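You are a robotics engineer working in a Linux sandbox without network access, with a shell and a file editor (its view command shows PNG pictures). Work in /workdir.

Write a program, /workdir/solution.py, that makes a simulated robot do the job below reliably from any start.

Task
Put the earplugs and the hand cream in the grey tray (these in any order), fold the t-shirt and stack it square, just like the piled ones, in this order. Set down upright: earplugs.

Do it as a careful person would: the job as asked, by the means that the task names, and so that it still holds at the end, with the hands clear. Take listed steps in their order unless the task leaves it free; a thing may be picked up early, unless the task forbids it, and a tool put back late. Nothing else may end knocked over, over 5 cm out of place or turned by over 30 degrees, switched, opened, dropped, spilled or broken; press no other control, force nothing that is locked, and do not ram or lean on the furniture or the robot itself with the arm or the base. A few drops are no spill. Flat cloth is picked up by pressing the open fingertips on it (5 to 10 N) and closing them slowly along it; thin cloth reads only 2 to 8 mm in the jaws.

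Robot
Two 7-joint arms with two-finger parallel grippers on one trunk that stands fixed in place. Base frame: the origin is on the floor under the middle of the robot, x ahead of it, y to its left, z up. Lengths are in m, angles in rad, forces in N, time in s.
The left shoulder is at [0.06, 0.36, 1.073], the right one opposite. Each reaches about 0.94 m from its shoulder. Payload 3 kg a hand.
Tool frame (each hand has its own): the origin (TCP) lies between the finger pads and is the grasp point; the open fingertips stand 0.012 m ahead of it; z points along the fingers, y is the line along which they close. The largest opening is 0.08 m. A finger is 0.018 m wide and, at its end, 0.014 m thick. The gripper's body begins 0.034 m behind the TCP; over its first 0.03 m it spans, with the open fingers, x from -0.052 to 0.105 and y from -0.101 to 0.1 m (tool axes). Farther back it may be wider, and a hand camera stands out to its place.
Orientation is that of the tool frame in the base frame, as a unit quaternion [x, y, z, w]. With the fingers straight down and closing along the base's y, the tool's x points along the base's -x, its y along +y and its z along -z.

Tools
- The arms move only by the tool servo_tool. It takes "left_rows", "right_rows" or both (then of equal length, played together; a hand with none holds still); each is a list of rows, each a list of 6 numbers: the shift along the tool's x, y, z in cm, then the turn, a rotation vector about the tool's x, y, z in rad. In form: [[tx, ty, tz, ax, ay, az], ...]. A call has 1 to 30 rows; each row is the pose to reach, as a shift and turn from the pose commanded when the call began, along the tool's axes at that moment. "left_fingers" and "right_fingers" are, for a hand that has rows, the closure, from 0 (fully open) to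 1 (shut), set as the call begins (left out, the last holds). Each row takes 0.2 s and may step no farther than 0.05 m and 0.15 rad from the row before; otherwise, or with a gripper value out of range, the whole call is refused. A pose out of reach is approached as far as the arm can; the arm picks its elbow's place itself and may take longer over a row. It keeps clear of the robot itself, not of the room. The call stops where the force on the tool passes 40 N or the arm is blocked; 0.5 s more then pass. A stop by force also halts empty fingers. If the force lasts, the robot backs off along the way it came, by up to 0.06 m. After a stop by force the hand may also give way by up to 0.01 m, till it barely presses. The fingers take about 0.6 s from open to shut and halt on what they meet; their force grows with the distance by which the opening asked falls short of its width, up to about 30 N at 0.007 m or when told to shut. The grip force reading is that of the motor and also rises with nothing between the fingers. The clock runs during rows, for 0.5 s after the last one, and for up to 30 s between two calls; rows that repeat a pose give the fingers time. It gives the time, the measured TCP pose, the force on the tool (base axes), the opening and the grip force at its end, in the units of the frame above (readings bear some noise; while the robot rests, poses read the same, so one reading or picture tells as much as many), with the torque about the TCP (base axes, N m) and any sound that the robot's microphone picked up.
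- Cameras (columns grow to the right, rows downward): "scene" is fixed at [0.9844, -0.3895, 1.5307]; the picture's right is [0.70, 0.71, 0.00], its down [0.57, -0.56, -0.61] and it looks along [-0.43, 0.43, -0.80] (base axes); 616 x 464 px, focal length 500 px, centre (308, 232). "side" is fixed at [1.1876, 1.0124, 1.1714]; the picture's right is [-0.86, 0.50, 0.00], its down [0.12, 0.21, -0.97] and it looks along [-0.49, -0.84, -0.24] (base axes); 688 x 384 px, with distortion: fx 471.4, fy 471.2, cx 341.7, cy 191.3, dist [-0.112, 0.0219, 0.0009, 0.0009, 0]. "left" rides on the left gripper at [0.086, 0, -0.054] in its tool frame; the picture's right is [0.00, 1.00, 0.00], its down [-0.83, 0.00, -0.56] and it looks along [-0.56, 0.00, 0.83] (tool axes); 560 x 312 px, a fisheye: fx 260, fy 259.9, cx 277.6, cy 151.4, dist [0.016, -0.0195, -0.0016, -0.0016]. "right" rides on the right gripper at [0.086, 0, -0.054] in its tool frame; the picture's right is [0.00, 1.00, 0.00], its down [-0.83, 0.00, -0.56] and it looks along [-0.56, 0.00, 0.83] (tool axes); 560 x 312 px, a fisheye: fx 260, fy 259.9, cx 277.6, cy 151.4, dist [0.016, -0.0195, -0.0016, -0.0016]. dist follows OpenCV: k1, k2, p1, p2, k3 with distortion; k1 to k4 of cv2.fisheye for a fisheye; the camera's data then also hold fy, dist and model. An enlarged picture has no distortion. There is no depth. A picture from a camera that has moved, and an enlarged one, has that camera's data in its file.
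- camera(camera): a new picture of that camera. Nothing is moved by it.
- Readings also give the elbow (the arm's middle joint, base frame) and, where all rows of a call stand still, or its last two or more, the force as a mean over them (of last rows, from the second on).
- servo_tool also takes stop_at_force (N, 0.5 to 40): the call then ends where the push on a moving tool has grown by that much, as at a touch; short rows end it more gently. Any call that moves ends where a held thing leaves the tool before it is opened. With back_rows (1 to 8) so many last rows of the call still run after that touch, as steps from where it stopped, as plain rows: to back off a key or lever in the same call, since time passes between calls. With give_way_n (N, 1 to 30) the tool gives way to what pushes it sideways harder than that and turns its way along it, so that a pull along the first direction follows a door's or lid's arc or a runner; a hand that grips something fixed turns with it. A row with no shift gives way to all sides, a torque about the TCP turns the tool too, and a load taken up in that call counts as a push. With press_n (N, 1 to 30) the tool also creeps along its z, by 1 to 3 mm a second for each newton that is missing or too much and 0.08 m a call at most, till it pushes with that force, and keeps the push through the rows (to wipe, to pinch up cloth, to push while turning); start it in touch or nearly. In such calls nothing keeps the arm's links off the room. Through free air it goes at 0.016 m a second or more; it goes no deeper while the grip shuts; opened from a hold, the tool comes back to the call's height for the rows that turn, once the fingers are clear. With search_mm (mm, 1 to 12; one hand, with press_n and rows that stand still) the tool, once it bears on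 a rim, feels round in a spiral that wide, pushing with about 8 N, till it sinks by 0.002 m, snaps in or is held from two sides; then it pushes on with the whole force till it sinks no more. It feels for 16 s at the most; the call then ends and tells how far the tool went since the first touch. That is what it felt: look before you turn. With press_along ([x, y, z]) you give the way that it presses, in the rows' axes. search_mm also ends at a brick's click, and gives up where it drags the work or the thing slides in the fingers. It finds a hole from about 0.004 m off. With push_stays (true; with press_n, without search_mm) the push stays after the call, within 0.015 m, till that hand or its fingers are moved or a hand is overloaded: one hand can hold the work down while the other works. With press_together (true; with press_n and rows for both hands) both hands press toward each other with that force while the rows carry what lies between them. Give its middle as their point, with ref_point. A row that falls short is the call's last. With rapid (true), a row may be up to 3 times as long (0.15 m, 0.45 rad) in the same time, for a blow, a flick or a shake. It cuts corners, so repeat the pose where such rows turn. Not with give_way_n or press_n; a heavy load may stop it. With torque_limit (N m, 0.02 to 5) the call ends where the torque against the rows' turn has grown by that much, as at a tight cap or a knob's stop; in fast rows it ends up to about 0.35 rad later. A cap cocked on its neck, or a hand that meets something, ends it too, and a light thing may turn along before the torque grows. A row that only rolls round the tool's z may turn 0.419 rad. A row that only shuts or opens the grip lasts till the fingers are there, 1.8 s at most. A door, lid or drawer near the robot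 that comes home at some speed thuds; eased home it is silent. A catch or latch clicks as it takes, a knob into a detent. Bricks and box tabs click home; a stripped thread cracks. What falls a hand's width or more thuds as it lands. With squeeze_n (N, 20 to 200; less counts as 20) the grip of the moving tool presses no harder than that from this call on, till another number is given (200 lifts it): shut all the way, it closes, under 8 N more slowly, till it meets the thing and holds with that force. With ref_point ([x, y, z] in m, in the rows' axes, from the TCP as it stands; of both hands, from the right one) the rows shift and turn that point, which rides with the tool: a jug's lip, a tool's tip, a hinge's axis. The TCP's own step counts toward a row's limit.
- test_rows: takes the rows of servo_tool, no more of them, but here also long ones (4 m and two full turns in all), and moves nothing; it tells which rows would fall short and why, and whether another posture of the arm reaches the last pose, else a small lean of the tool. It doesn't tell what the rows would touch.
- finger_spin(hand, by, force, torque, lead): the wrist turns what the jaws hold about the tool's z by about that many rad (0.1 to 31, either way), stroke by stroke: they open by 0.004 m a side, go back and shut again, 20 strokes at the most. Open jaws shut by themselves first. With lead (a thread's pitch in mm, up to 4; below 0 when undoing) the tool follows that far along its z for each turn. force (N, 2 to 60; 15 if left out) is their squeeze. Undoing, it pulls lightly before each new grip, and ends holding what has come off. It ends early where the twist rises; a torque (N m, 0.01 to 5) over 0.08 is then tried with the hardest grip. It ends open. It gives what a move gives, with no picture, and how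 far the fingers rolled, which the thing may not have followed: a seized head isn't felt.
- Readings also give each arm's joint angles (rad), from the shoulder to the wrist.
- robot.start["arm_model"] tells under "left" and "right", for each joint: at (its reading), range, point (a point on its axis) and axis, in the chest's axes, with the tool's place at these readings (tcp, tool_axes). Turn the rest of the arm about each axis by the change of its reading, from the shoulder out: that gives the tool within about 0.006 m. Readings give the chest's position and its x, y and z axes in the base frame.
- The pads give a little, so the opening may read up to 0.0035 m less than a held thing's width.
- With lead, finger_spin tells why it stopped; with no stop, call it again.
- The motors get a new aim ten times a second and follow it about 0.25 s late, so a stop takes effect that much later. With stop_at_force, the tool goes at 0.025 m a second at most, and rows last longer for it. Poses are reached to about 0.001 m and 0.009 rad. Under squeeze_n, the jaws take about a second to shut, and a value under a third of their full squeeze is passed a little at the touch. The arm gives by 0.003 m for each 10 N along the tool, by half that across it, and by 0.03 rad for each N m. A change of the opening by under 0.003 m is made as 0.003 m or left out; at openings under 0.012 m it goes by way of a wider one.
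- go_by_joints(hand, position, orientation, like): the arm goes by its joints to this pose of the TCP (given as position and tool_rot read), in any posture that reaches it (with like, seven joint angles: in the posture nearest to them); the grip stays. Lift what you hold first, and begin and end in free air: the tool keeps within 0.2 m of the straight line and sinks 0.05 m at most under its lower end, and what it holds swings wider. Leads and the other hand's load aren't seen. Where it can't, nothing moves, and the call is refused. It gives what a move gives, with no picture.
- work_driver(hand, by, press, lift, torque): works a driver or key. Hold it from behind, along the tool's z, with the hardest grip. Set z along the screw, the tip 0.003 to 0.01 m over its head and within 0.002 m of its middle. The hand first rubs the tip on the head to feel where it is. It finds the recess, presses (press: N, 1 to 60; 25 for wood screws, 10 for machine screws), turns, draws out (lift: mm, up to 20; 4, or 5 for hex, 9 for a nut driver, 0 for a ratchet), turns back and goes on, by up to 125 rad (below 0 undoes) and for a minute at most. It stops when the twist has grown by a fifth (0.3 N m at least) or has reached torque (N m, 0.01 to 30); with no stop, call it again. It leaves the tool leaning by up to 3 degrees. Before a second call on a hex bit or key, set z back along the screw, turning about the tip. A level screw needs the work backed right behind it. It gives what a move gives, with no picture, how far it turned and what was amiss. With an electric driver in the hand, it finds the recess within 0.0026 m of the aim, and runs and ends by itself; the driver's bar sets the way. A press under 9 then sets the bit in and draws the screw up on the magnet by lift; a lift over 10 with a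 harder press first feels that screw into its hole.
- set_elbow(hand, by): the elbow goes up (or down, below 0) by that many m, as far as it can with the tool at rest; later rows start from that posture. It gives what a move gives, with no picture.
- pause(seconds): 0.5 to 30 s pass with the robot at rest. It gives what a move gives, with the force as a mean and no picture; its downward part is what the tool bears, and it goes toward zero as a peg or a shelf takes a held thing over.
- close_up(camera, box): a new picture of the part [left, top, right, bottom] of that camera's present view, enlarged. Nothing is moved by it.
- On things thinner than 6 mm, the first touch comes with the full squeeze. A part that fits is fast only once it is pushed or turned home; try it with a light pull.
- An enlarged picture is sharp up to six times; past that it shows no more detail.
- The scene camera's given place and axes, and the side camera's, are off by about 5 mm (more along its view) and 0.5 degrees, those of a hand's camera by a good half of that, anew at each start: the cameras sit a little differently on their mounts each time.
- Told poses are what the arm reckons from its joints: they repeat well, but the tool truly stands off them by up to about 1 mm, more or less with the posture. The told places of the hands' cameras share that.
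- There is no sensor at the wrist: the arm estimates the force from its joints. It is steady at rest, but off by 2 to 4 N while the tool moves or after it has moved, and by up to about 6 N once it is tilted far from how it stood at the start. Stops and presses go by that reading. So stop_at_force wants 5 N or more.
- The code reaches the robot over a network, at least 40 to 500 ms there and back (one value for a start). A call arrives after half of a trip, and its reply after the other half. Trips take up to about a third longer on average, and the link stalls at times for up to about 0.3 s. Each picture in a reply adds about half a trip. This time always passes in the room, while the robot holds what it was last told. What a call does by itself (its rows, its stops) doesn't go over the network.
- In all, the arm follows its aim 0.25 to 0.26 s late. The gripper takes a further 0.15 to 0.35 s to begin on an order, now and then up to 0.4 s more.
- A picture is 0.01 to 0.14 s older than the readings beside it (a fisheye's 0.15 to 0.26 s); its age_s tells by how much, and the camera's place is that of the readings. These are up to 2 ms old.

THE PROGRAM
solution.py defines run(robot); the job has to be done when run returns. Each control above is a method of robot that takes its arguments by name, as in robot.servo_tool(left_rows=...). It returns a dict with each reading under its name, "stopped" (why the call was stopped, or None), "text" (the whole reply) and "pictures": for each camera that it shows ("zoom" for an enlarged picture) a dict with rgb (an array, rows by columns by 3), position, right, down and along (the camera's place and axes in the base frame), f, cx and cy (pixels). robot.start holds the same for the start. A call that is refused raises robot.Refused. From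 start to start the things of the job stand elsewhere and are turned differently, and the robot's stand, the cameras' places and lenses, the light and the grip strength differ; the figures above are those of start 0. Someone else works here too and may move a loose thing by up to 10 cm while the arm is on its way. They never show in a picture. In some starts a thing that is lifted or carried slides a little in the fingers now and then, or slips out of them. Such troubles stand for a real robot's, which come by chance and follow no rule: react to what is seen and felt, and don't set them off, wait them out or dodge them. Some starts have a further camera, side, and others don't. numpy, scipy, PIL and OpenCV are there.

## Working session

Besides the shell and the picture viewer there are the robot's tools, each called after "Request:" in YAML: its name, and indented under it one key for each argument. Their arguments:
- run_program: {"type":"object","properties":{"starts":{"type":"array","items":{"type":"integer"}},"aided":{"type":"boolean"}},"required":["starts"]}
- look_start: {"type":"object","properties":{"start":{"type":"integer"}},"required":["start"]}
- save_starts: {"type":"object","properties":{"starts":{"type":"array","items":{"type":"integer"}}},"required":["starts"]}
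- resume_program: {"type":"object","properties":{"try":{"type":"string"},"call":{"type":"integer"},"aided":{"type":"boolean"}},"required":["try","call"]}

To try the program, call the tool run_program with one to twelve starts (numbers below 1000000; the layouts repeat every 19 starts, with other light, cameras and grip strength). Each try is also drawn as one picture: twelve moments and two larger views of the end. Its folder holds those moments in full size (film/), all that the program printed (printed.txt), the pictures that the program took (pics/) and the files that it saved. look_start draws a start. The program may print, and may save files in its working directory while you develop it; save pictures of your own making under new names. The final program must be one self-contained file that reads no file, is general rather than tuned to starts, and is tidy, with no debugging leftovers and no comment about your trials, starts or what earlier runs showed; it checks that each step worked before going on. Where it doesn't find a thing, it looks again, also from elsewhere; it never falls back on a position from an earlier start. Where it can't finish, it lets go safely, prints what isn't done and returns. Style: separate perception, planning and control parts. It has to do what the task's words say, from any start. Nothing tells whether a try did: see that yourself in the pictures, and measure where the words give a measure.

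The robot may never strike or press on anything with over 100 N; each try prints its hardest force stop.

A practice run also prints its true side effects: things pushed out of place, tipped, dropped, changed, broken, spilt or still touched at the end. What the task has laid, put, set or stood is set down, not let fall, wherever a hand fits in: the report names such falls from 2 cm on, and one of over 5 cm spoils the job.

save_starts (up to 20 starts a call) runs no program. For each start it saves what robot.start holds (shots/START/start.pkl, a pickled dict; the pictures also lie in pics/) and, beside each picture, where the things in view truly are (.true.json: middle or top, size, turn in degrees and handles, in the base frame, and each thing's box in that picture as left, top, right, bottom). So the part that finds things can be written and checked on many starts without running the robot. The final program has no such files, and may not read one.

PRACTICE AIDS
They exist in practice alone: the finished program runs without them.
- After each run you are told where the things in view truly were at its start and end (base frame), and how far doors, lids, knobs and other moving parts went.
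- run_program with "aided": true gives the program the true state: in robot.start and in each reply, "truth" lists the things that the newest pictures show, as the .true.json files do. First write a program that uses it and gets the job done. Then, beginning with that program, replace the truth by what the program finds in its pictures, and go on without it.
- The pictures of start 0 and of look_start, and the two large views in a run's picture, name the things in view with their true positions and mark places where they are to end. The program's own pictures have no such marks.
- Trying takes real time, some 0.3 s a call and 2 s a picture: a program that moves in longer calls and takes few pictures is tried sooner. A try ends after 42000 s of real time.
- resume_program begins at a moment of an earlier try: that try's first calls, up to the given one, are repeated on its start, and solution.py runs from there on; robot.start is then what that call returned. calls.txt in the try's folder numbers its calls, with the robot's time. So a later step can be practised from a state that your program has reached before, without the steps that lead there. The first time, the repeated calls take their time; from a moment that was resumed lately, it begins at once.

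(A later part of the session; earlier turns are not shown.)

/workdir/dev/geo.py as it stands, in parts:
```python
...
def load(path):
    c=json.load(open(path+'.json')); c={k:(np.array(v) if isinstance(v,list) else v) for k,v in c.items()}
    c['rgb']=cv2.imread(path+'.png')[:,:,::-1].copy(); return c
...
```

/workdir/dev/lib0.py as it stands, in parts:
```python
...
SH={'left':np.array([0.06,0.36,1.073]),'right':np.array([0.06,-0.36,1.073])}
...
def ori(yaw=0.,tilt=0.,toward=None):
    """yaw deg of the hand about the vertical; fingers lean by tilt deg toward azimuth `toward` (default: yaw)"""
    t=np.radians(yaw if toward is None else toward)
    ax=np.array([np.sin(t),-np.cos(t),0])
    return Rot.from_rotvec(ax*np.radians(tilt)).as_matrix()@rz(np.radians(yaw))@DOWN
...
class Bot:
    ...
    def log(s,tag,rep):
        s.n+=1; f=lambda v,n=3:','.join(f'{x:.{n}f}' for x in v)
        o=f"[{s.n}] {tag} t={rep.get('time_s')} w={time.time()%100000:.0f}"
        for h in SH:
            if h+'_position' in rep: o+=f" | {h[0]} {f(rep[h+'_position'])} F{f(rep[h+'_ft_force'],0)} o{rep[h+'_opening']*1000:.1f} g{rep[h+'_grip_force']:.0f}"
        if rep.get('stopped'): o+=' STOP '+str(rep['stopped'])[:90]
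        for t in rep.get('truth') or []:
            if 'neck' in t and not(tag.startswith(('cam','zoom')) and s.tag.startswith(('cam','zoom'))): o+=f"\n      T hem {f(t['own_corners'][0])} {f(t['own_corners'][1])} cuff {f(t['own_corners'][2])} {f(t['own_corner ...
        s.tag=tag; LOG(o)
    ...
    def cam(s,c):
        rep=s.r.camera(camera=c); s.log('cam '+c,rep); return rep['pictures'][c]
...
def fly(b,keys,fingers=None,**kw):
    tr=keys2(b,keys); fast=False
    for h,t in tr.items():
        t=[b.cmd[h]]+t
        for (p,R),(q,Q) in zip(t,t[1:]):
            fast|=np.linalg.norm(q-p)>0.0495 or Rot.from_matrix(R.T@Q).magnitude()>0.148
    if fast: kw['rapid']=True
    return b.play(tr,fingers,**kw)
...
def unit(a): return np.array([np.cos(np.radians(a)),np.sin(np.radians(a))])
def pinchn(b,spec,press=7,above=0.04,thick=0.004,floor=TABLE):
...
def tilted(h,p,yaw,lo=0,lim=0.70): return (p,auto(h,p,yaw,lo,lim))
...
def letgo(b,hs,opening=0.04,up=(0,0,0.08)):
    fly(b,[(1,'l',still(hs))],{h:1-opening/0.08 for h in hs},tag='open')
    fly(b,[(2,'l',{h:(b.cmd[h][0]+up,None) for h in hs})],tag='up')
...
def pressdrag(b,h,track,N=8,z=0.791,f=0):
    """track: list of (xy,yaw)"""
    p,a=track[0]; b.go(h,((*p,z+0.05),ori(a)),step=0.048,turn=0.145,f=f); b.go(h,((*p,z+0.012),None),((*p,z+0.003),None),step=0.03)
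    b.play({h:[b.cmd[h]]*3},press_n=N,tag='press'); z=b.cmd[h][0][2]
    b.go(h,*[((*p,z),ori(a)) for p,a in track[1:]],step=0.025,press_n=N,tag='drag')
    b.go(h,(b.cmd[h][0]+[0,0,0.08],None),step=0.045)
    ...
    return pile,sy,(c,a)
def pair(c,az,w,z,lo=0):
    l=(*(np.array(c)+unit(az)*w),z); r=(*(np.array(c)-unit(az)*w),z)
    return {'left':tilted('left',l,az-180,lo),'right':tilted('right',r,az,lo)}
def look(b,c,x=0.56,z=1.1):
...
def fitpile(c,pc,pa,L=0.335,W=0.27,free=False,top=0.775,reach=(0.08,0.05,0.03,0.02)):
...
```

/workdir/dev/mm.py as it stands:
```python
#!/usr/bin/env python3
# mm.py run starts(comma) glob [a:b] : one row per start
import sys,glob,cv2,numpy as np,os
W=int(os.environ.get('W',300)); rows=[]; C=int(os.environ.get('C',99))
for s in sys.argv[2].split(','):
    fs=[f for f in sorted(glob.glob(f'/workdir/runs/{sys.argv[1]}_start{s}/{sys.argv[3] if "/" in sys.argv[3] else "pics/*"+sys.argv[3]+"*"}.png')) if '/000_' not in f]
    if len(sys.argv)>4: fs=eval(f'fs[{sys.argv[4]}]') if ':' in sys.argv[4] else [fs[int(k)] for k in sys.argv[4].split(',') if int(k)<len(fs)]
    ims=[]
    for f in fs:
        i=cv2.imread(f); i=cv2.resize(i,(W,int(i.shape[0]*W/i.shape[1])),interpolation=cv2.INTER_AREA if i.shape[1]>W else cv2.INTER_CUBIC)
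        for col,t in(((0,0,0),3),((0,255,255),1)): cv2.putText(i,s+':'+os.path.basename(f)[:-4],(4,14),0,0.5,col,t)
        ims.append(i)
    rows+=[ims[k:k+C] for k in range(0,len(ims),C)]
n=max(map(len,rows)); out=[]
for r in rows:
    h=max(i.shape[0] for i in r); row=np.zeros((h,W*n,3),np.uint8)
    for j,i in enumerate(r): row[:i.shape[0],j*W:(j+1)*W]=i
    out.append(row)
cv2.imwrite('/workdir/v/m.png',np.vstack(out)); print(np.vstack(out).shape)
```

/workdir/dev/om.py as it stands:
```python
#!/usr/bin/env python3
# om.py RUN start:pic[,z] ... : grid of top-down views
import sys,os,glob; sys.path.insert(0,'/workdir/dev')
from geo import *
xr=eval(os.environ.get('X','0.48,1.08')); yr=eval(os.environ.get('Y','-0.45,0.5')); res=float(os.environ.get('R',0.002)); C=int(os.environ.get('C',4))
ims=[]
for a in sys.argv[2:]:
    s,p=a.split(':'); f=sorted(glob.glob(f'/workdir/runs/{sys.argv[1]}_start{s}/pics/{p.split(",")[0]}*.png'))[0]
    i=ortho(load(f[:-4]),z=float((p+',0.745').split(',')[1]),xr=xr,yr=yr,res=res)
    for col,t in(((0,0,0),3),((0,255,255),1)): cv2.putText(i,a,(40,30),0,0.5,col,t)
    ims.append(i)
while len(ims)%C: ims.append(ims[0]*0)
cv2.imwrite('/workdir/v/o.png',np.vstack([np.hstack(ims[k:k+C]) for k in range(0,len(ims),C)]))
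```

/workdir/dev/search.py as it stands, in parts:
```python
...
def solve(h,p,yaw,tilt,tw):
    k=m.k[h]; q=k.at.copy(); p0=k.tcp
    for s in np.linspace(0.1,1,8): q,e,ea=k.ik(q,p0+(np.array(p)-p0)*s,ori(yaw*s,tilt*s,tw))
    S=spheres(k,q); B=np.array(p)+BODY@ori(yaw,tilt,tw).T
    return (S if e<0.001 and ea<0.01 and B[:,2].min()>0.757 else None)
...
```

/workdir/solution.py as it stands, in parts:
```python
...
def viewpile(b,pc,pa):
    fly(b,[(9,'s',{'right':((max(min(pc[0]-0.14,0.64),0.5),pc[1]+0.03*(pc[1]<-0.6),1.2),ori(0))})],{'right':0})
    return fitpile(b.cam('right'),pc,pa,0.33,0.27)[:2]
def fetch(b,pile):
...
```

View /workdir/v/o.png

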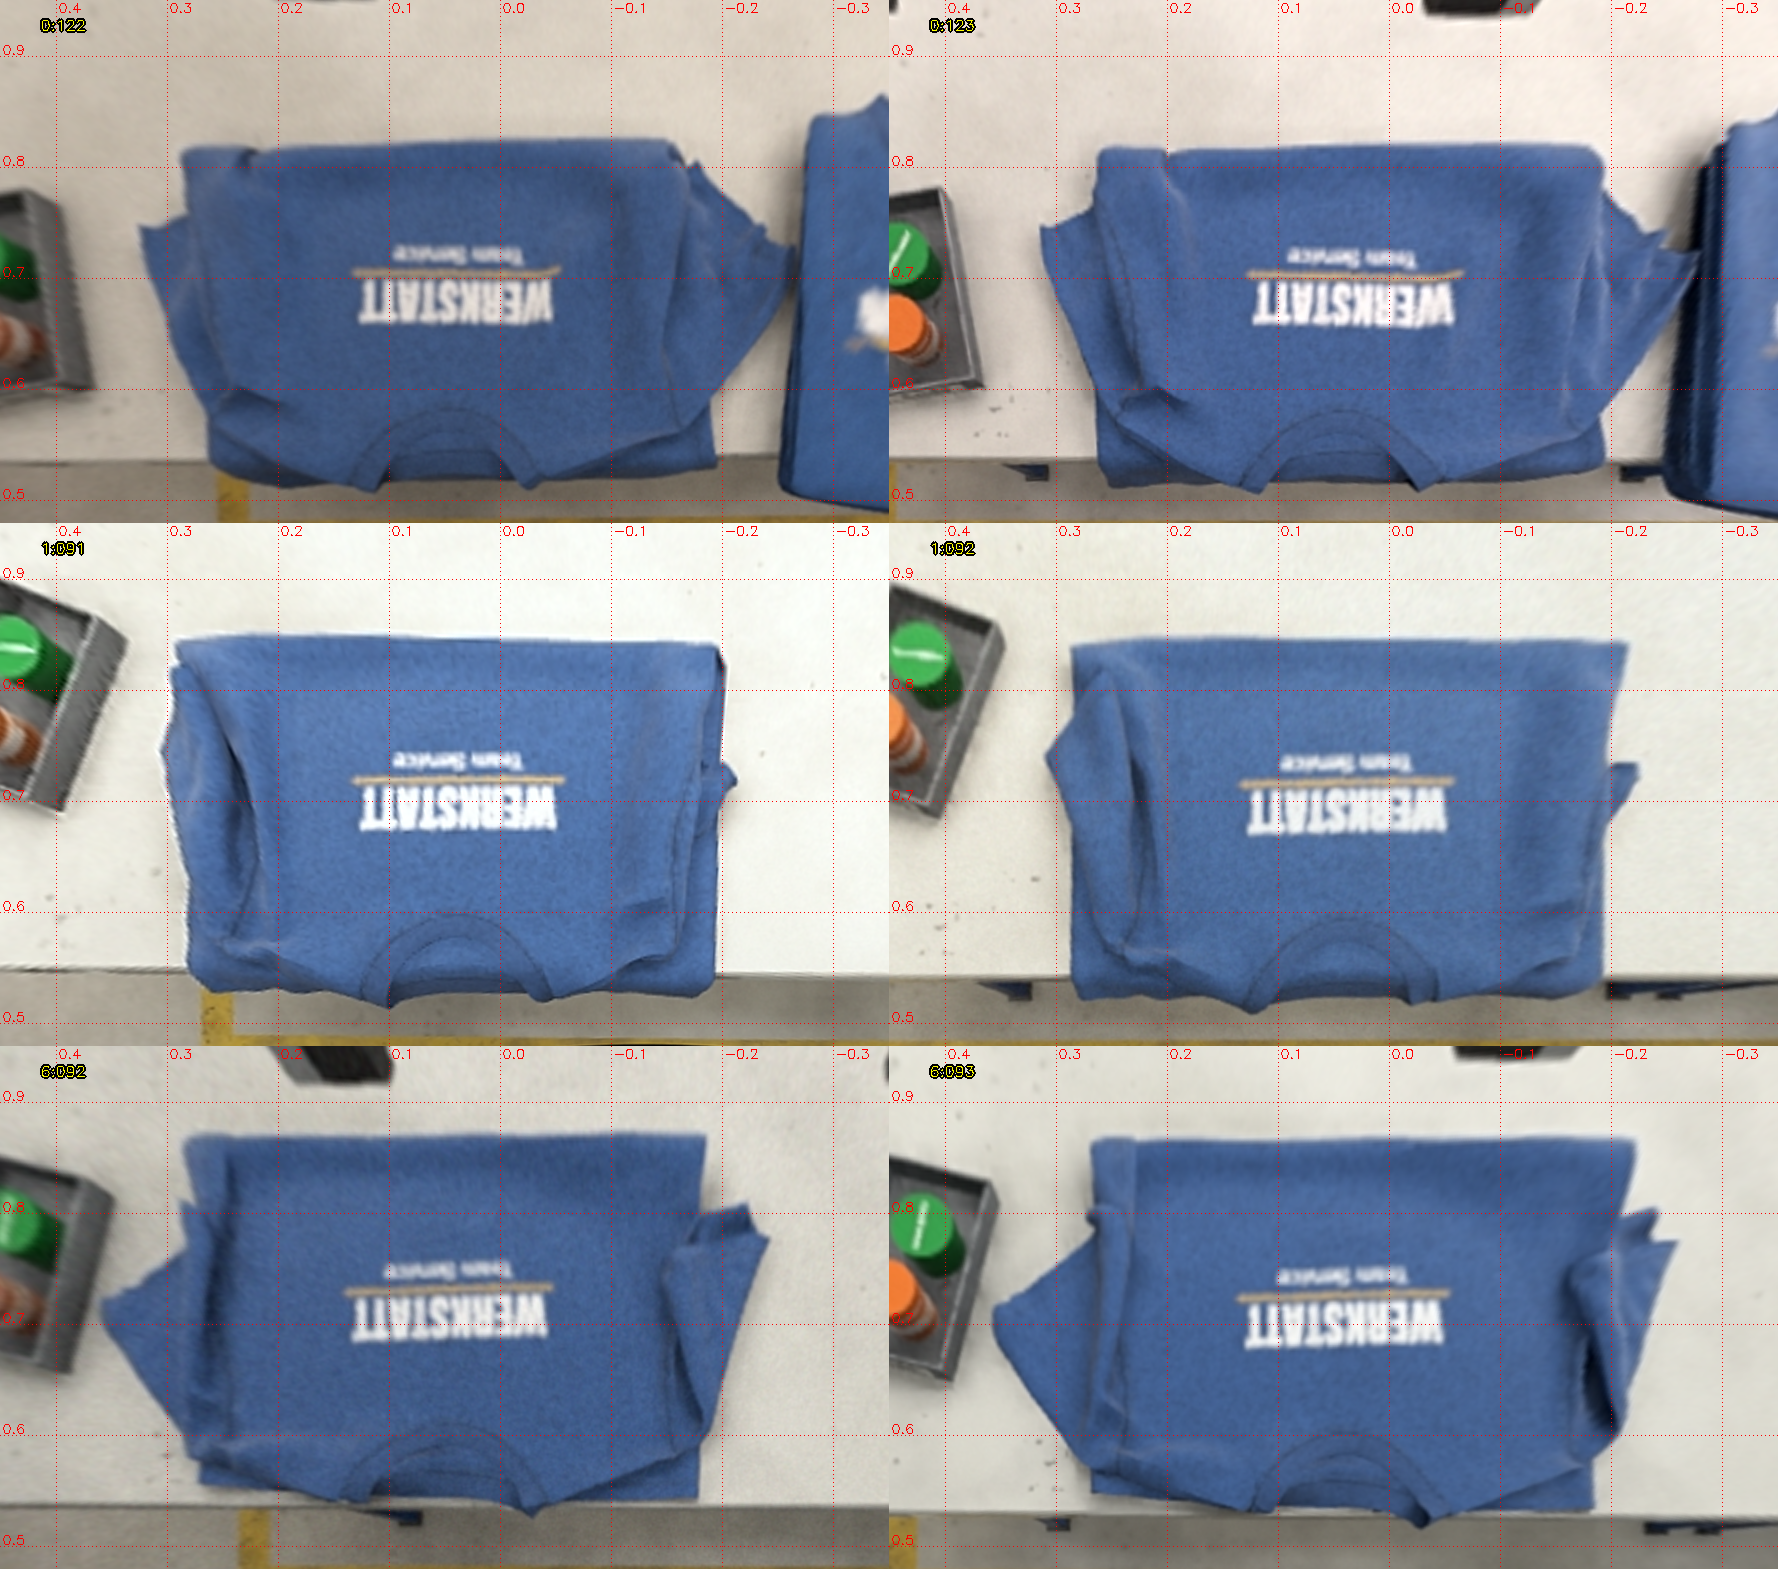

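```bash
cd /workdir; cat dev/search.py | head -40; cat dev/dry2.py; cat dev/caps.py; grep -n "" runs/023_start6/calls.txt | sed -n 78,107p | cut -c1-110; grep -E "fitpile|fold edge|STOP" runs/023_start{6,1,4,3}/log.txt | grep -v "as much as" | cut -c1-200
```

```text
import sys; sys.path.insert(0,'/workdir/dev')
from mock import *; from caps import *
exec(open('/workdir/dev/lib0.py').read())
m=Mock(3)
def solve(h,p,yaw,tilt,tw):
    k=m.k[h]; q=k.at.copy(); p0=k.tcp
    for s in np.linspace(0.1,1,8): q,e,ea=k.ik(q,p0+(np.array(p)-p0)*s,ori(yaw*s,tilt*s,tw))
    S=spheres(k,q); B=np.array(p)+BODY@ori(yaw,tilt,tw).T
    return (S if e<0.001 and ea<0.01 and B[:,2].min()>0.757 else None)
pl,pr=eval(sys.argv[1]); L={};R={}
for y in eval(sys.argv[2]):
    for t in(20,35,50,60):
        for tw in(-80,-65,-50,-35):
            S=solve('left',pl,y,t,tw)
            if S: L[y,t,tw]=S
for y in eval(sys.argv[3]):
    for t in(10,22,35):
        for tw in(-20,20,60):
            S=solve('right',pr,y,t,tw)
            if S: R[y,t,tw]=S
out=sorted(((gap(a,b),i,j) for i,a in L.items() for j,b in R.items()),reverse=True)
for o in out[:12]: print(o)
import sys,json,glob,os; sys.path.insert(0,'/workdir/dev')
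import mock,runpy,numpy as np,geo
os.chdir('/tmp'); open('log.txt','w')
S=runpy.run_path('/workdir/solution.py'); ori=S['ori']
m=mock.Mock(3,poses=eval(sys.argv[1])); m.set_elbow=lambda **k:dict(m.reply(),right_elbow=0); rp=m.reply; m.reply=lambda:dict(rp(),right_elbow=0)
S['run'](m); print('t',round(m.t,1))
import numpy as np
from scipy.spatial.transform import Rotation as Rot
def seg(a,b,r,n=None):
    n=n or max(2,int(np.linalg.norm(b-a)/0.02)+1); return np.c_[np.linspace(a,b,n),np.full(n,r)]
def spheres(k,q):
    """named sphere sets of one arm"""
    R=np.eye(3); t=np.zeros(3); T=[]
    for i in range(7):
        Q=Rot.from_rotvec(k.ax[i]*(q[i]-k.at[i])).as_matrix(); t=R@(k.pt[i]-Q@k.pt[i])+t; R=R@Q; T.append((R,t))
    W=k.pt[4]; E=k.pt[3]; u=k.ax[4]*np.sign(k.ax[4]@(W-E)); y=k.ax[5]*np.sign(k.ax[5][1]); z=k.R[:,2]; F=k.pt[6]; tool=lambda v:k.tcp+k.R@np.array(v,float)
    parts={'upper':(2,seg(k.pt[1],k.pt[2],0.06)),'elbow':(3,seg(E-0.05*k.ax[3],E+0.05*k.ax[3],0.06)),
      'fore':(4,np.vstack([seg(W-0.33*u,W-0.21*u,0.058),seg(W-0.2*u+0.03*y,W-0.12*u+0.075*y,0.04),seg(W-0.12*u+0.08*y,W+0.08*y,0.04)])),
      'wrist':(5,np.vstack([seg(W,W+0.07*y,0.052),seg(W,F-0.107*z,0.048),seg(F-0.145*z,F-0.03*z,0.045)])),
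      'hand':(6,np.vstack([seg(tool([0,-.072,-.066]),tool([0,.072,-.066]),0.033),seg(tool([0,0,-.11]),tool([-0.04,0.04,-.125]),0.03),seg(tool([0,0,-.03]),tool([0,0,0]),0.018)])),
      'cam':(6,seg(tool([0.03,0,-.075]),tool([0.09,0,-.058]),0.018))}
    return {n:np.c_[S[:,:3]@T[j][0].T+T[j][1],S[:,3]] for n,(j,S) in parts.items()}
def gap(A,B):
    best=(9,'','')
    for a,S in A.items():
        for b,U in B.items():
            d=(np.linalg.norm(S[:,None,:3]-U[None,:,:3],axis=2)-S[:,3,None]-U[None,:,3]).min()
            if d<best[0]: best=(round(d,3),a,b)
    return best
78:78 162.1 s servo_tool
79:79 163.5 s servo_tool
80:80 168.7 s servo_tool
81:81 169.8 s servo_tool
82:82 172.6 s servo_tool
83:83 172.8 s camera
84:84 175.6 s servo_tool
85:85 177.0 s servo_tool
86:86 178.3 s servo_tool
87:87 180.1 s servo_tool
88:88 181.3 s servo_tool
89:89 184.6 s servo_tool
90:90 184.9 s camera
91:91 188.9 s servo_tool
92:92 192.0 s servo_tool
93:93 193.4 s servo_tool
94:94 199.2 s servo_tool
95:95 206.1 s servo_tool
96:96 206.4 s camera
97:97 206.8 s camera
98:98 210.1 s servo_tool
99:99 210.4 s camera
100:100 213.7 s servo_tool
101:101 214.0 s camera
102:102 215.5 s servo_tool
103:103 217.4 s servo_tool
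104:104 220.8 s servo_tool
105:105 221.0 s camera
106:106 221.5 s camera
107:107 221.9 s camera
runs/023_start6/log.txt:fold edge 0.8599999999999997 hem 0.5525
runs/023_start6/log.txt:fitpile [ 0.786 -0.71 ] -0.9 0.33 0.27 inliers 40 of 51
runs/023_start6/log.txt:fitpile [ 0.732 -0.533] -75.7 0.33 0.27 inliers 44 of 51
runs/023_start6/log.txt:fitpile [ 0.68 -0.43] -75.2 0.33 0.27 inliers 43 of 49
runs/023_start1/log.txt:fold edge 0.8399999999999996 hem 0.5255000000000001
runs/023_start1/log.txt:fitpile [ 0.832 -0.583] -3.1 0.33 0.27 inliers 45 of 51
runs/023_start1/log.txt:fitpile [ 0.803 -0.732] 0.7 0.33 0.27 inliers 46 of 51
runs/023_start1/log.txt:fitpile [ 0.743 -0.559] -80.5 0.33 0.27 inliers 41 of 51
runs/023_start1/log.txt:fitpile [ 0.681 -0.429] -80.6 0.33 0.27 inliers 41 of 51
runs/023_start4/log.txt:fitpile [ 0.805 -0.584] 0.9 0.33 0.27 inliers 46 of 51
runs/023_start4/log.txt:fitpile [ 0.8   -0.724] 8.0 0.33 0.27 inliers 43 of 51
runs/023_start4/log.txt:fitpile [ 0.718 -0.536] -78.2 0.33 0.27 inliers 43 of 51
runs/023_start4/log.txt:fitpile [ 0.68  -0.429] -77.0 0.33 0.27 inliers 41 of 45
runs/023_start3/log.txt:fitpile [ 0.805 -0.71 ] 6.0 0.33 0.27 inliers 46 of 51
runs/023_start3/log.txt:fitpile [ 0.739 -0.525] -73.9 0.33 0.27 inliers 42 of 51
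runs/023_start3/log.txt:fitpile [ 0.68  -0.429] -73.3 0.33 0.27 inliers 34 of 46
```

```bash
cd /workdir; cat > /tmp/s.py <<'EOF'
import sys; sys.argv=['','(0,0,0),(0,0,0)','[]','[]']
exec(open('/workdir/dev/search.py').read())
for y in (0.175,0.10,0.03):
  for xl,xr in((0.84,0.595),(0.87,0.61)):
    o=[]
    for yl,tl in [(-180,12),(-180,25),(-180,35),(-195,25),(-165,25)]:
        L=solve('left',(xl,y,0.757),yl,tl,yl+180)
        for yr,tr in[(0,0),(0,15),(20,0),(20,15),(40,0),(40,15),(180,0),(180,20),(200,25)]:
            R=solve('right',(xr,y,0.757),yr,tr,yr%180)
            if L and R: o.append((float(gap(L,R)[0]),yl,tl,yr,tr,gap(L,R)[1:]))
    print(y,xl,xr); 
    for yr in (0,20,40,180,200): print('   ',sorted([k for k in o if k[3]==yr],reverse=True)[:3])
EOF
python3 /tmp/s.py
```

```text
0.175 0.84 0.595
    [(0.019, -180, 12, 0, 15, ('fore', 'wrist')), (0.014, -180, 12, 0, 0, ('fore', 'wrist')), (0.013, -165, 25, 0, 15, ('fore', 'wrist'))]
    [(0.034, -180, 12, 20, 15, ('fore', 'wrist')), (0.029, -165, 25, 20, 15, ('fore', 'wrist')), (0.025, -180, 25, 20, 15, ('wrist', 'hand'))]
    [(0.049, -180, 12, 40, 15, ('fore', 'wrist')), (0.043, -165, 25, 40, 15, ('fore', 'wrist')), (0.038, -180, 25, 40, 15, ('wrist', 'hand'))]
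    [(0.029, -180, 12, 180, 20, ('fore', 'wrist')), (0.027, -195, 25, 180, 20, ('wrist', 'cam')), (0.026, -180, 25, 180, 20, ('wrist', 'cam'))]
    [(0.048, -180, 12, 200, 25, ('wrist', 'cam')), (0.021, -165, 25, 200, 25, ('wrist', 'cam')), (0.017, -180, 25, 200, 25, ('wrist', 'cam'))]
0.175 0.87 0.61
    [(0.019, -195, 25, 0, 15, ('wrist', 'hand')), (0.009, -180, 25, 0, 15, ('fore', 'wrist')), (-0.002, -165, 25, 0, 0, ('wrist', 'hand'))]
    [(0.032, -195, 25, 20, 15, ('wrist', 'hand')), (0.028, -180, 25, 20, 15, ('fore', 'wrist')), (0.013, -165, 25, 20, 15, ('fore', 'wrist'))]
    [(0.046, -195, 25, 40, 15, ('wrist', 'hand')), (0.045, -180, 25, 40, 15, ('fore', 'wrist')), (0.029, -165, 25, 40, 15, ('fore', 'wrist'))]
    [(0.025, -195, 25, 180, 20, ('wrist', 'cam')), (0.021, -195, 25, 180, 0, ('wrist', 'wrist')), (0.017, -180, 25, 180, 20, ('fore', 'wrist'))]
    [(0.039, -180, 12, 200, 25, ('fore', 'wrist')), (0.023, -165, 25, 200, 25, ('wrist', 'cam')), (0.017, -180, 25, 200, 25, ('wrist', 'cam'))]
0.1 0.84 0.595
    [(0.023, -180, 12, 0, 15, ('fore', 'wrist')), (0.023, -180, 12, 0, 0, ('wrist', 'hand')), (0.02, -165, 25, 0, 15, ('fore', 'wrist'))]
    [(0.042, -180, 12, 20, 15, ('fore', 'wrist')), (0.033, -165, 25, 20, 15, ('wrist', 'hand')), (0.029, -180, 25, 20, 15, ('wrist', 'hand'))]
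    [(0.058, -180, 12, 40, 15, ('fore', 'wrist')), (0.046, -165, 25, 40, 15, ('wrist', 'hand')), (0.042, -180, 25, 40, 15, ('wrist', 'hand'))]
    [(0.033, -195, 25, 180, 20, ('wrist', 'cam')), (0.032, -180, 12, 180, 20, ('fore', 'wrist')), (0.03, -180, 25, 180, 20, ('wrist', 'cam'))]
    [(0.051, -180, 12, 200, 25, ('wrist', 'cam')), (0.023, -165, 25, 200, 25, ('wrist', 'cam')), (0.021, -180, 25, 200, 25, ('wrist', 'cam'))]
0.1 0.87 0.61
    [(0.022, -195, 25, 0, 15, ('wrist', 'hand')), (0.018, -180, 25, 0, 15, ('fore', 'wrist')), (-0.0, -165, 25, 0, 15, ('fore', 'wrist'))]
    [(0.036, -180, 25, 20, 15, ('wrist', 'hand')), (0.036, -195, 25, 20, 15, ('wrist', 'hand')), (0.02, -165, 25, 20, 15, ('fore', 'wrist'))]
    [(0.05, -195, 25, 40, 15, ('wrist', 'hand')), (0.049, -180, 25, 40, 15, ('wrist', 'hand')), (0.039, -165, 25, 40, 15, ('fore', 'wrist'))]
    [(0.03, -195, 25, 180, 20, ('wrist', 'cam')), (0.026, -195, 25, 180, 0, ('wrist', 'wrist')), (0.024, -180, 25, 180, 20, ('fore', 'wrist'))]
    [(0.023, -165, 25, 200, 25, ('wrist', 'cam')), (0.021, -195, 25, 200, 25, ('wrist', 'cam')), (0.02, -180, 25, 200, 25, ('wrist', 'cam'))]
0.03 0.84 0.595
    [(0.018, -165, 25, 0, 15, ('wrist', 'hand')), (0.018, -195, 25, 0, 15, ('wrist', 'hand')), (0.016, -180, 25, 0, 15, ('wrist', 'hand'))]
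    [(0.032, -165, 25, 20, 15, ('wrist', 'hand')), (0.031, -195, 25, 20, 15, ('wrist', 'hand')), (0.029, -180, 25, 20, 15, ('wrist', 'hand'))]
    [(0.045, -195, 25, 40, 15, ('wrist', 'hand')), (0.044, -165, 25, 40, 15, ('wrist', 'hand')), (0.043, -180, 25, 40, 15, ('wrist', 'hand'))]
    [(0.036, -195, 25, 180, 20, ('wrist', 'cam')), (0.031, -180, 25, 180, 20, ('wrist', 'cam')), (0.027, -165, 25, 180, 20, ('fore', 'wrist'))]
    [(0.024, -195, 25, 200, 25, ('wrist', 'cam')), (0.022, -165, 25, 200, 25, ('wrist', 'cam')), (0.021, -180, 25, 200, 25, ('wrist', 'cam'))]
0.03 0.87 0.61
    []
    []
    []
    []
    []
```

```bash
cd /workdir; python3 - <<'EOF'
s=open('dev/lib0.py').read()
s=s.replace("if 'neck' in t and not(tag.startswith(('cam','zoom')) and s.tag.startswith(('cam','zoom'))):","if 'neck' in t and tag.startswith('cam') and not s.tag.startswith(('cam','zoom')):")
s=s.replace("""def pair(c,az,w,z,lo=0):
    l=(*(np.array(c)+unit(az)*w),z); r=(*(np.array(c)-unit(az)*w),z)
    return {'left':tilted('left',l,az-180,lo),'right':tilted('right',r,az,lo)}""","""def pair(c,az,w,z,lo=0,skew=25):
    l=(*(np.array(c)+unit(az)*w),z); r=(*(np.array(c)-unit(az)*w),z)
    return {'left':tilted('left',l,az-180,lo),'right':tilted('right',r,az+skew,lo)}
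def viewpile(b,pc,pa):
    fly(b,[(9,'s',{'right':((max(min(pc[0]-0.14,0.64),0.5),pc[1]+0.03*(pc[1]<-0.6),1.2),ori(0))})],{'right':0})
    return fitpile(b.cam('right'),pc,pa,0.33,0.27)[:2]""")
open('dev/lib0.py','w').write(s)
EOF
cat > dev/e19.py <<'EOF'
def run(robot):
    b=Bot(robot); pc,pa=np.array([0.68,-0.43]),-75.2; pl,pw=0.335,0.27
    pressdrag(b,'right',[(pc+[0.0,0],0),(pc+[-0.055,0.01],0)],10)
    pc,pa=viewpile(b,pc+[-0.055,0.01],pa)
    yL=0.18; N=np.array([0.865-0.025,yL]); S=np.array([0.597,yL])
    fly(b,[(8,'i',{'left':((0.68,0.25,1.0),ori(-100,5,-20)),'right':((0.55,-0.15,1.1),ori(10,5,30))}),(7,'o',{'left':((*N,0.86),ori(-180,12,0)),'right':((0.57,0.05,0.9),ori(25,15))})],{'left':0.5,'right':0.5})
    pinchn(b,{'left':(N,ori(-180,12,0),0.05),'right':(S,ori(25,15),0.05)},thick=0.008,press=9)
    w=np.linalg.norm(N-S)/2+0.002; u=unit(pa); n=unit(pa+90); az=pa+180
    mid=pc-u*(pl/2-0.025-w); P=lambda s,z,lo=0:pair(mid+n*(s-pw/2),az,w,0.779+z,lo)
    fly(b,[(5,'s',pair((0.72,0.16),0,w,0.86,12))]); b.cam('scene'); b.cam('right')
    fly(b,[(8,'i',pair((0.70,0.06),30,w,1.10,20)),(9,'o',pair((0.62,-0.12),85,w,1.38,35))]); b.cam('scene'); b.cam('left')
    fly(b,[(9,'s',P(0.02,0.56,30))]); b.cam('scene'); b.cam('left')
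    fly(b,[(12,'s',P(0.27,0.26,20))]); b.cam('scene')
    fly(b,[(12,'s',P(0.005,0.04,0))]); b.cam('scene')
    letgo(b,SH,0.04,(-0.02,0.02,0.08))
    fly(b,[(9,'s',{'left':((0.5,0.2,1.1),ori(0,0)),'right':((0.50,pc[1],1.15),ori(0,0))})],{'left':0,'right':0})
    b.cam('scene'); b.cam('right')
EOF
cat dev/lib0.py dev/e19.py > solution.py; sed "s/return fitpile(b.cam('right'),pc,pa,0.33,0.27)\[:2\]/return pc,pa/" solution.py > /tmp/sol.py; sed -i "s#runpy.run_path('/workdir/solution.py')#runpy.run_path(os.environ.get('SOL','/workdir/solution.py'))#" dev/dry2.py; SOL=/tmp/sol.py python3 dev/dry2.py "{'left':((0.56,0.21,1.1),ori(0)),'right':((0.54,-0.425,1.2),ori(0))}" | cut -c1-170; grep -n "cam right" runs/023_start6/log.txt | tail -3 | cut -c1-60
```

```text
MOCK call 8: close: row 4 0.029 ('fore', 'wrist')
MOCK call 9: close: row 1 0.033 ('fore', 'wrist')
MOCK call 10: close: row 1 0.033 ('fore', 'wrist')
MOCK call 11: close: row 1 0.033 ('fore', 'wrist')
MOCK call 12: close: row 1 0.033 ('fore', 'wrist')
MOCK call 13: close: row 1 0.038 ('fore', 'wrist')
MOCK call 16: close: row 12 0.038 ('wrist', 'fore')
MOCK call 17: close: row 1 0.038 ('wrist', 'fore')
MOCK call 18: close: row 1 0.037 ('wrist', 'fore')
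MOCK call 19: right fast: row 5 dq=[ 0.02 -0.08  0.03 -0.04  0.    0.12  0.43]
t 38.3
155:[78] cam right t=None w=62106
170:[85] cam right t=None w=62130
202:[101] cam right t=None w=62494
```

Request:
resume_program:
  try: "023_start6"
  call: 90
  aided: true

```text
start 6: the program ran to its end; ended at 230 s after 29 calls; force stops 1, the hardest at 40 N; side effects: tee pile was pushed out of place; picture: runs/024_start6/film.png
truly, at the start (base frame, m): earplugs middle [0.629, -0.076, 0.763], turned 23.0 degrees; grey tray top [0.709, 0.187, 0.744], turned -104.0 degrees; hand cream middle [0.687, 0.001, 0.755], turned 177.0 degrees; work t-shirt middle [0.79, -0.291, 0.757], its own corners (two of the hem, then the upper outer ends) [[0.758, -0.438, 0.742], [0.78, -0.432, 0.741], [0.596, -0.231, 0.741], [0.687, -0.324, 0.746]], the middle of its top edge [0.854, -0.038, 0.746], 32% lying open; grey tray middle [0.709, 0.187, 0.752], turned -104.0 degrees
truly, at the end (base frame, m): earplugs middle [0.712, 0.426, 0.767], turned 32.0 degrees; grey tray top [0.753, 0.423, 0.744], turned -104.0 degrees; hand cream middle [0.775, 0.408, 0.759], turned 169.0 degrees; work t-shirt middle [0.629, -0.425, 0.793], its own corners (two of the hem, then the upper outer ends) [[0.728, -0.571, 0.781], [0.639, -0.56, 0.781], [0.686, -0.446, 0.793], [0.618, -0.481, 0.78]], the middle of its top edge [0.664, -0.589, 0.782], 26% lying open; folded work t-shirt middle [0.655, -0.436, 0.769], turned -164.0 degrees; folded work t-shirt middle [0.65, -0.44, 0.749], turned -166.0 degrees
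```

```bash
cd /workdir; cut -c1-190 runs/024_start6/log.txt; W=460 C=4 python3 dev/mm.py 024 6 '_' 0:12
```

```text
[1] move t=187.4 w=63655 | l 0.560,0.210,1.098 F-2,1,2 o79.9 g0 | r 0.679,-0.430,0.841 F-1,0,1 o79.9 g0
[2] move t=188.8 w=63656 | l 0.561,0.209,1.098 F0,1,2 o79.9 g0 | r 0.679,-0.431,0.794 F-2,-0,-1 o79.9 g0
[3] press t=190.0 w=63660 | l 0.561,0.209,1.097 F0,0,2 o79.9 g0 | r 0.679,-0.430,0.791 F-1,-1,-1 o79.9 g0 STOP stopped in row 2 (right hand): the force on the tool passed its limit at 40 N (
[4] drag t=191.3 w=63673 | l 0.561,0.210,1.097 F0,0,2 o79.9 g0 | r 0.627,-0.420,0.788 F3,-1,7 o79.9 g0
[5] move t=192.5 w=63678 | l 0.561,0.209,1.097 F0,0,2 o79.9 g0 | r 0.624,-0.420,0.863 F-1,-1,-1 o79.9 g0
[6] move t=195.1 w=63680 | l 0.561,0.209,1.097 F-0,0,1 o79.9 g0 | r 0.500,-0.421,1.196 F-0,-1,-1 o79.9 g0
[7] cam right t=None w=63681
      T hem 0.546,-0.182,0.742 0.559,0.242,0.741 cuff 0.689,0.353,0.741 0.732,-0.161,0.771 neck 0.550,0.048,0.746 top 0.781 open 0.47
fitpile [ 0.643 -0.422] -75.1 0.33 0.27 inliers 44 of 50
[8] move t=199.4 w=63684 | l 0.840,0.180,0.860 F-2,-1,1 o40.0 g0 | r 0.569,0.050,0.896 F-1,-2,1 o40.0 g0
[9] approach t=201.5 w=63693 | l 0.838,0.179,0.762 F-2,-0,1 o50.0 g0 | r 0.591,0.179,0.759 F0,-1,2 o50.0 g0
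[10] press t=202.9 w=63709 | l 0.840,0.180,0.758 F-2,-1,4 o50.0 g0 | r 0.592,0.179,0.759 F-2,-2,8 o50.0 g0
[11] close t=205.7 w=63752 | l 0.841,0.179,0.758 F-3,-0,10 o5.0 g39 | r 0.593,0.179,0.759 F1,-3,9 o4.9 g39
[12] move t=207.5 w=63774 | l 0.843,0.162,0.855 F-1,-0,-0 o4.9 g39 | r 0.596,0.160,0.855 F1,-1,-0 o4.8 g39
[13] cam scene t=None w=63778
      T hem 0.541,-0.150,0.742 0.572,0.181,0.742 cuff 0.661,0.312,0.743 0.728,-0.129,0.768 neck 0.544,0.073,0.776 top 0.868 open 0.4
[14] cam right t=None w=63784
[15] move t=212.5 w=63843 | l 0.631,0.005,1.376 F-1,-2,1 o4.6 g39 | r 0.609,-0.240,1.378 F-1,-1,-1 o4.3 g38
[16] cam scene t=None w=63847
      T hem 0.604,-0.300,1.029 0.624,-0.259,1.258 cuff 0.578,-0.167,1.167 0.670,-0.184,0.915 neck 0.621,-0.300,1.265 top 1.387 open 0.09
[17] cam left t=None w=63853
[18] move t=215.9 w=63888 | l 0.494,-0.313,1.334 F-1,-1,2 o4.3 g39 | r 0.557,-0.549,1.338 F-1,-0,0 o4.3 g39
[19] cam scene t=None w=63892
      T hem 0.577,-0.622,0.998 0.563,-0.587,1.217 cuff 0.508,-0.492,1.128 0.586,-0.490,0.879 neck 0.584,-0.609,1.233 top 1.354 open 0.09
[20] cam left t=None w=63898
[21] move t=219.9 w=63933 | l 0.737,-0.248,1.035 F-2,-2,-0 o4.3 g39 | r 0.798,-0.486,1.037 F-1,-1,1 o4.2 g39
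[22] cam scene t=None w=63936
      T hem 0.736,-0.569,0.781 0.806,-0.519,0.911 cuff 0.756,-0.422,0.825 0.618,-0.481,0.783 neck 0.834,-0.543,0.925 top 1.05 open 0.16
[23] move t=223.5 w=63979 | l 0.479,-0.317,0.816 F-0,-2,1 o4.3 g39 | r 0.542,-0.556,0.818 F-1,1,-1 o4.1 g39
[24] cam scene t=None w=63984
      T hem 0.729,-0.571,0.781 0.639,-0.560,0.781 cuff 0.686,-0.446,0.793 0.618,-0.481,0.780 neck 0.664,-0.589,0.782 top 0.845 open 0.26
[25] open t=225.5 w=64013 | l 0.479,-0.316,0.816 F-1,-0,1 o40.3 g0 | r 0.542,-0.555,0.819 F-1,0,0 o40.0 g0
[26] up t=226.8 w=64031 | l 0.460,-0.295,0.895 F-2,-0,1 o40.5 g0 | r 0.522,-0.534,0.898 F-1,-1,-0 o40.0 g0
[27] move t=229.4 w=64038 | l 0.500,0.202,1.095 F-1,-2,2 o79.9 g0 | r 0.499,-0.419,1.148 F-1,-0,-2 o79.9 g0
[28] cam scene t=None w=64039
      T hem 0.728,-0.571,0.781 0.639,-0.560,0.781 cuff 0.686,-0.446,0.793 0.618,-0.481,0.780 neck 0.664,-0.589,0.782 top 0.845 open 0.26
[29] cam right t=None w=64039
(1038, 1840, 3)
```

View /workdir/v/m.png

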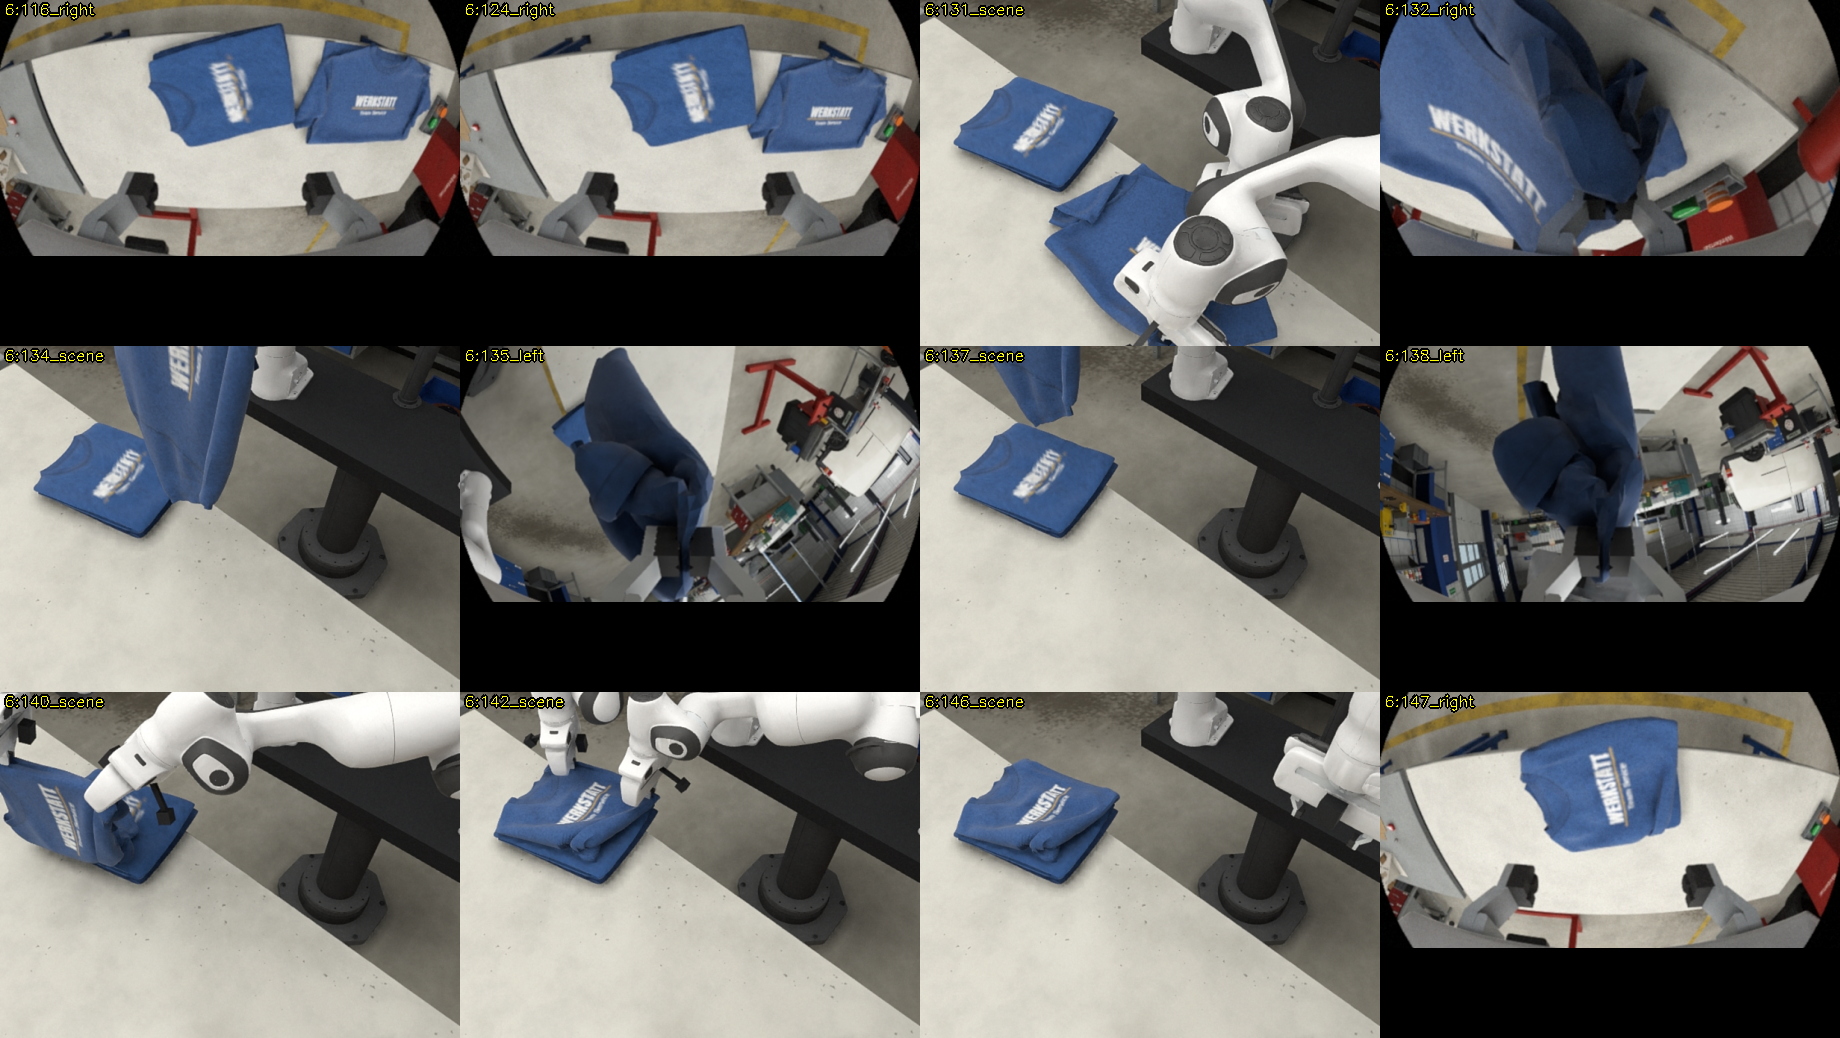

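```bash
cd /workdir; X=0.40,0.86 Y=-0.68,-0.16 R=0.0007 C=2 python3 dev/om.py 024 6:124,0.779 6:147,0.80; ls runs/024_start6/film; python3 - <<'EOF'
import cv2,numpy as np,glob
o=cv2.imread('/workdir/v/o.png'); fs=sorted(glob.glob('/workdir/runs/024_start6/film/*'))
ims=[cv2.imread(f) for f in fs[-2:]]; print([i.shape for i in ims])
W=o.shape[1]//2; ims=[cv2.resize(i,(W,int(i.shape[0]*W/i.shape[1]))) for i in ims]; h=min(i.shape[0] for i in ims)
cv2.imwrite('/workdir/v/o.png',np.vstack([o[:,:2*W],np.hstack([i[:h] for i in ims])]))
EOF
```

```text
00_0s.png
01_19s.png
02_36s.png
03_55s.png
04_78s.png
05_96s.png
06_125s.png
07_149s.png
08_178s.png
09_208s.png
10_220s.png
11_230s.png
[(400, 640, 3), (400, 640, 3)]
```

View /workdir/v/o.png

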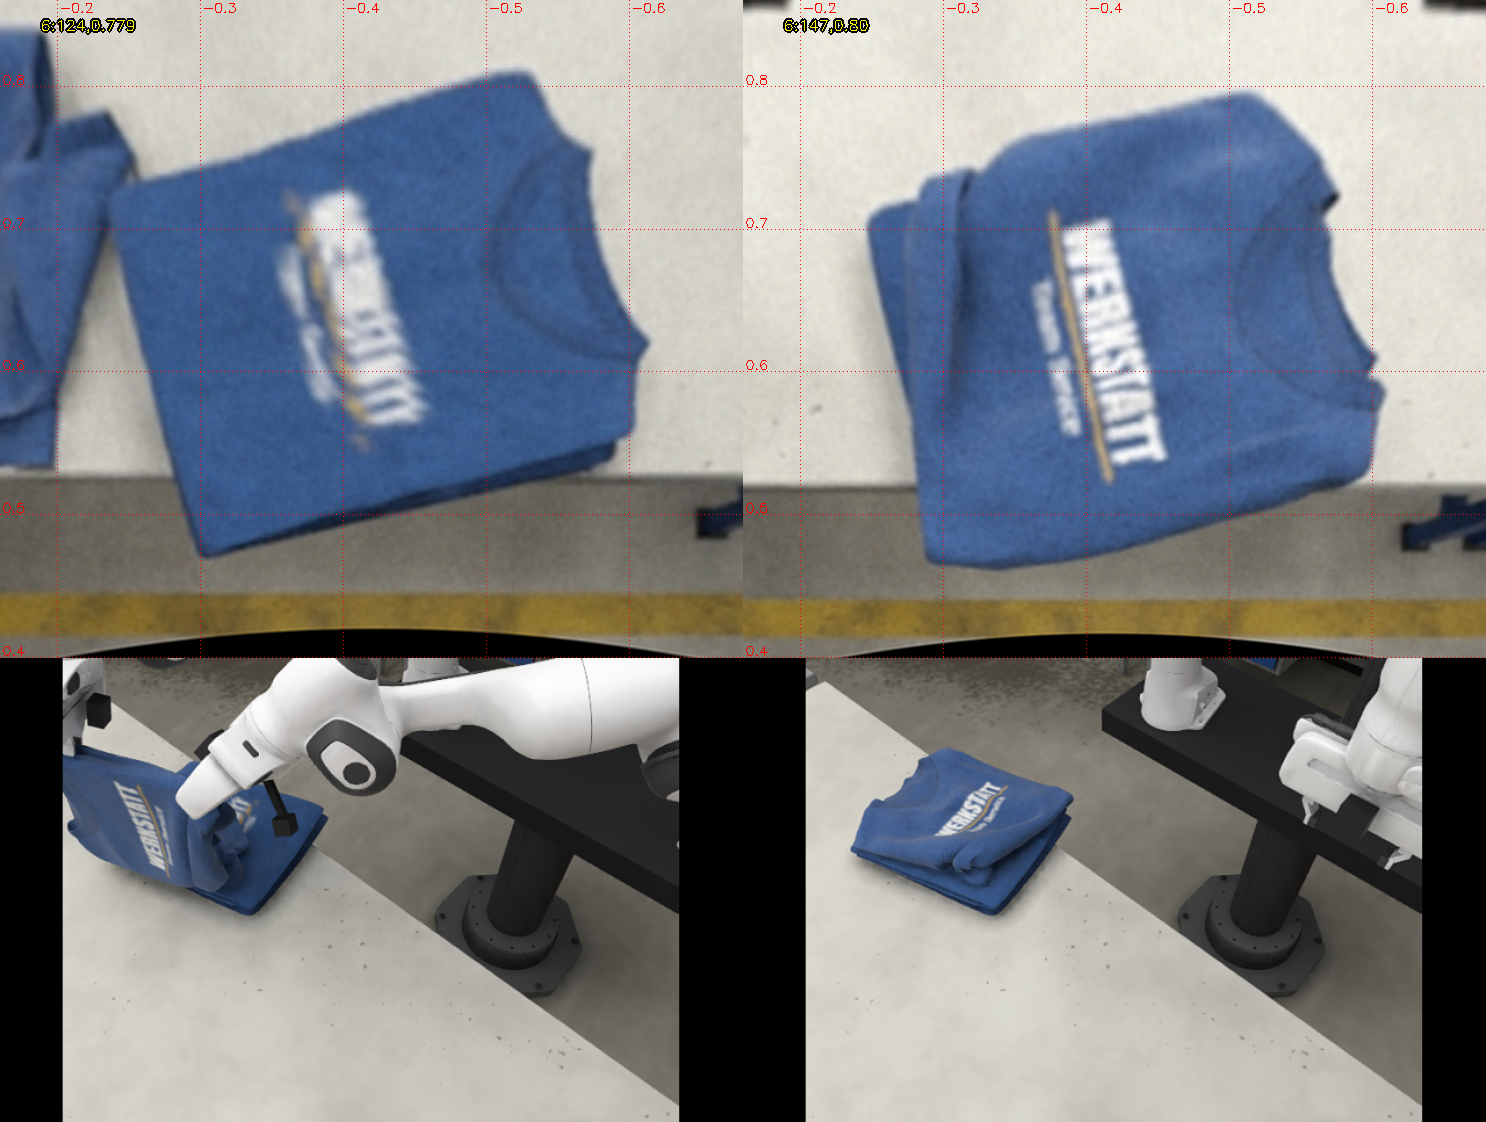

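```bash
cd /workdir; python3 - <<'EOF'
import json,glob
for f in sorted(glob.glob('runs/024_start6/pics/14[67]*.json')): print(f, str(json.load(open(f)))[:300])
EOF
ls runs/024_start6; python3 - <<'EOF'
import cv2
i=cv2.imread('/workdir/runs/024_start6/film.png'); print(i.shape)
h=i.shape[0]; cv2.imwrite('/workdir/v/m.png',i[int(h*0.55):])
EOF
```

```text
runs/024_start6/pics/146_scene.json {'position': [0.9947, 0.2644, 1.5743], 'right': [-0.6567, 0.7542, 0.0], 'down': [0.6183, 0.5383, -0.5727], 'along': [-0.4319, -0.3761, -0.8198], 'f': 546.8, 'cx': 308.0, 'cy': 232.0, 'age_s': 0.133}
runs/024_start6/pics/147_right.json {'position': [0.4123, -0.4183, 1.2027], 'right': [0.0037, 1.0, -0.0006], 'down': [0.8289, -0.0027, 0.5593], 'along': [0.5593, -0.0025, -0.8289], 'f': 260.0, 'cx': 277.6, 'cy': 151.4, 'fy': 259.9, 'dist': [0.016, -0.0195, -0.0016, -0.0016], 'model': 'fisheye', 'age_s': 0.211}
calls.txt
film
film.png
log.txt
pics
printed.txt
solution.py
(1000, 1280, 3)
```

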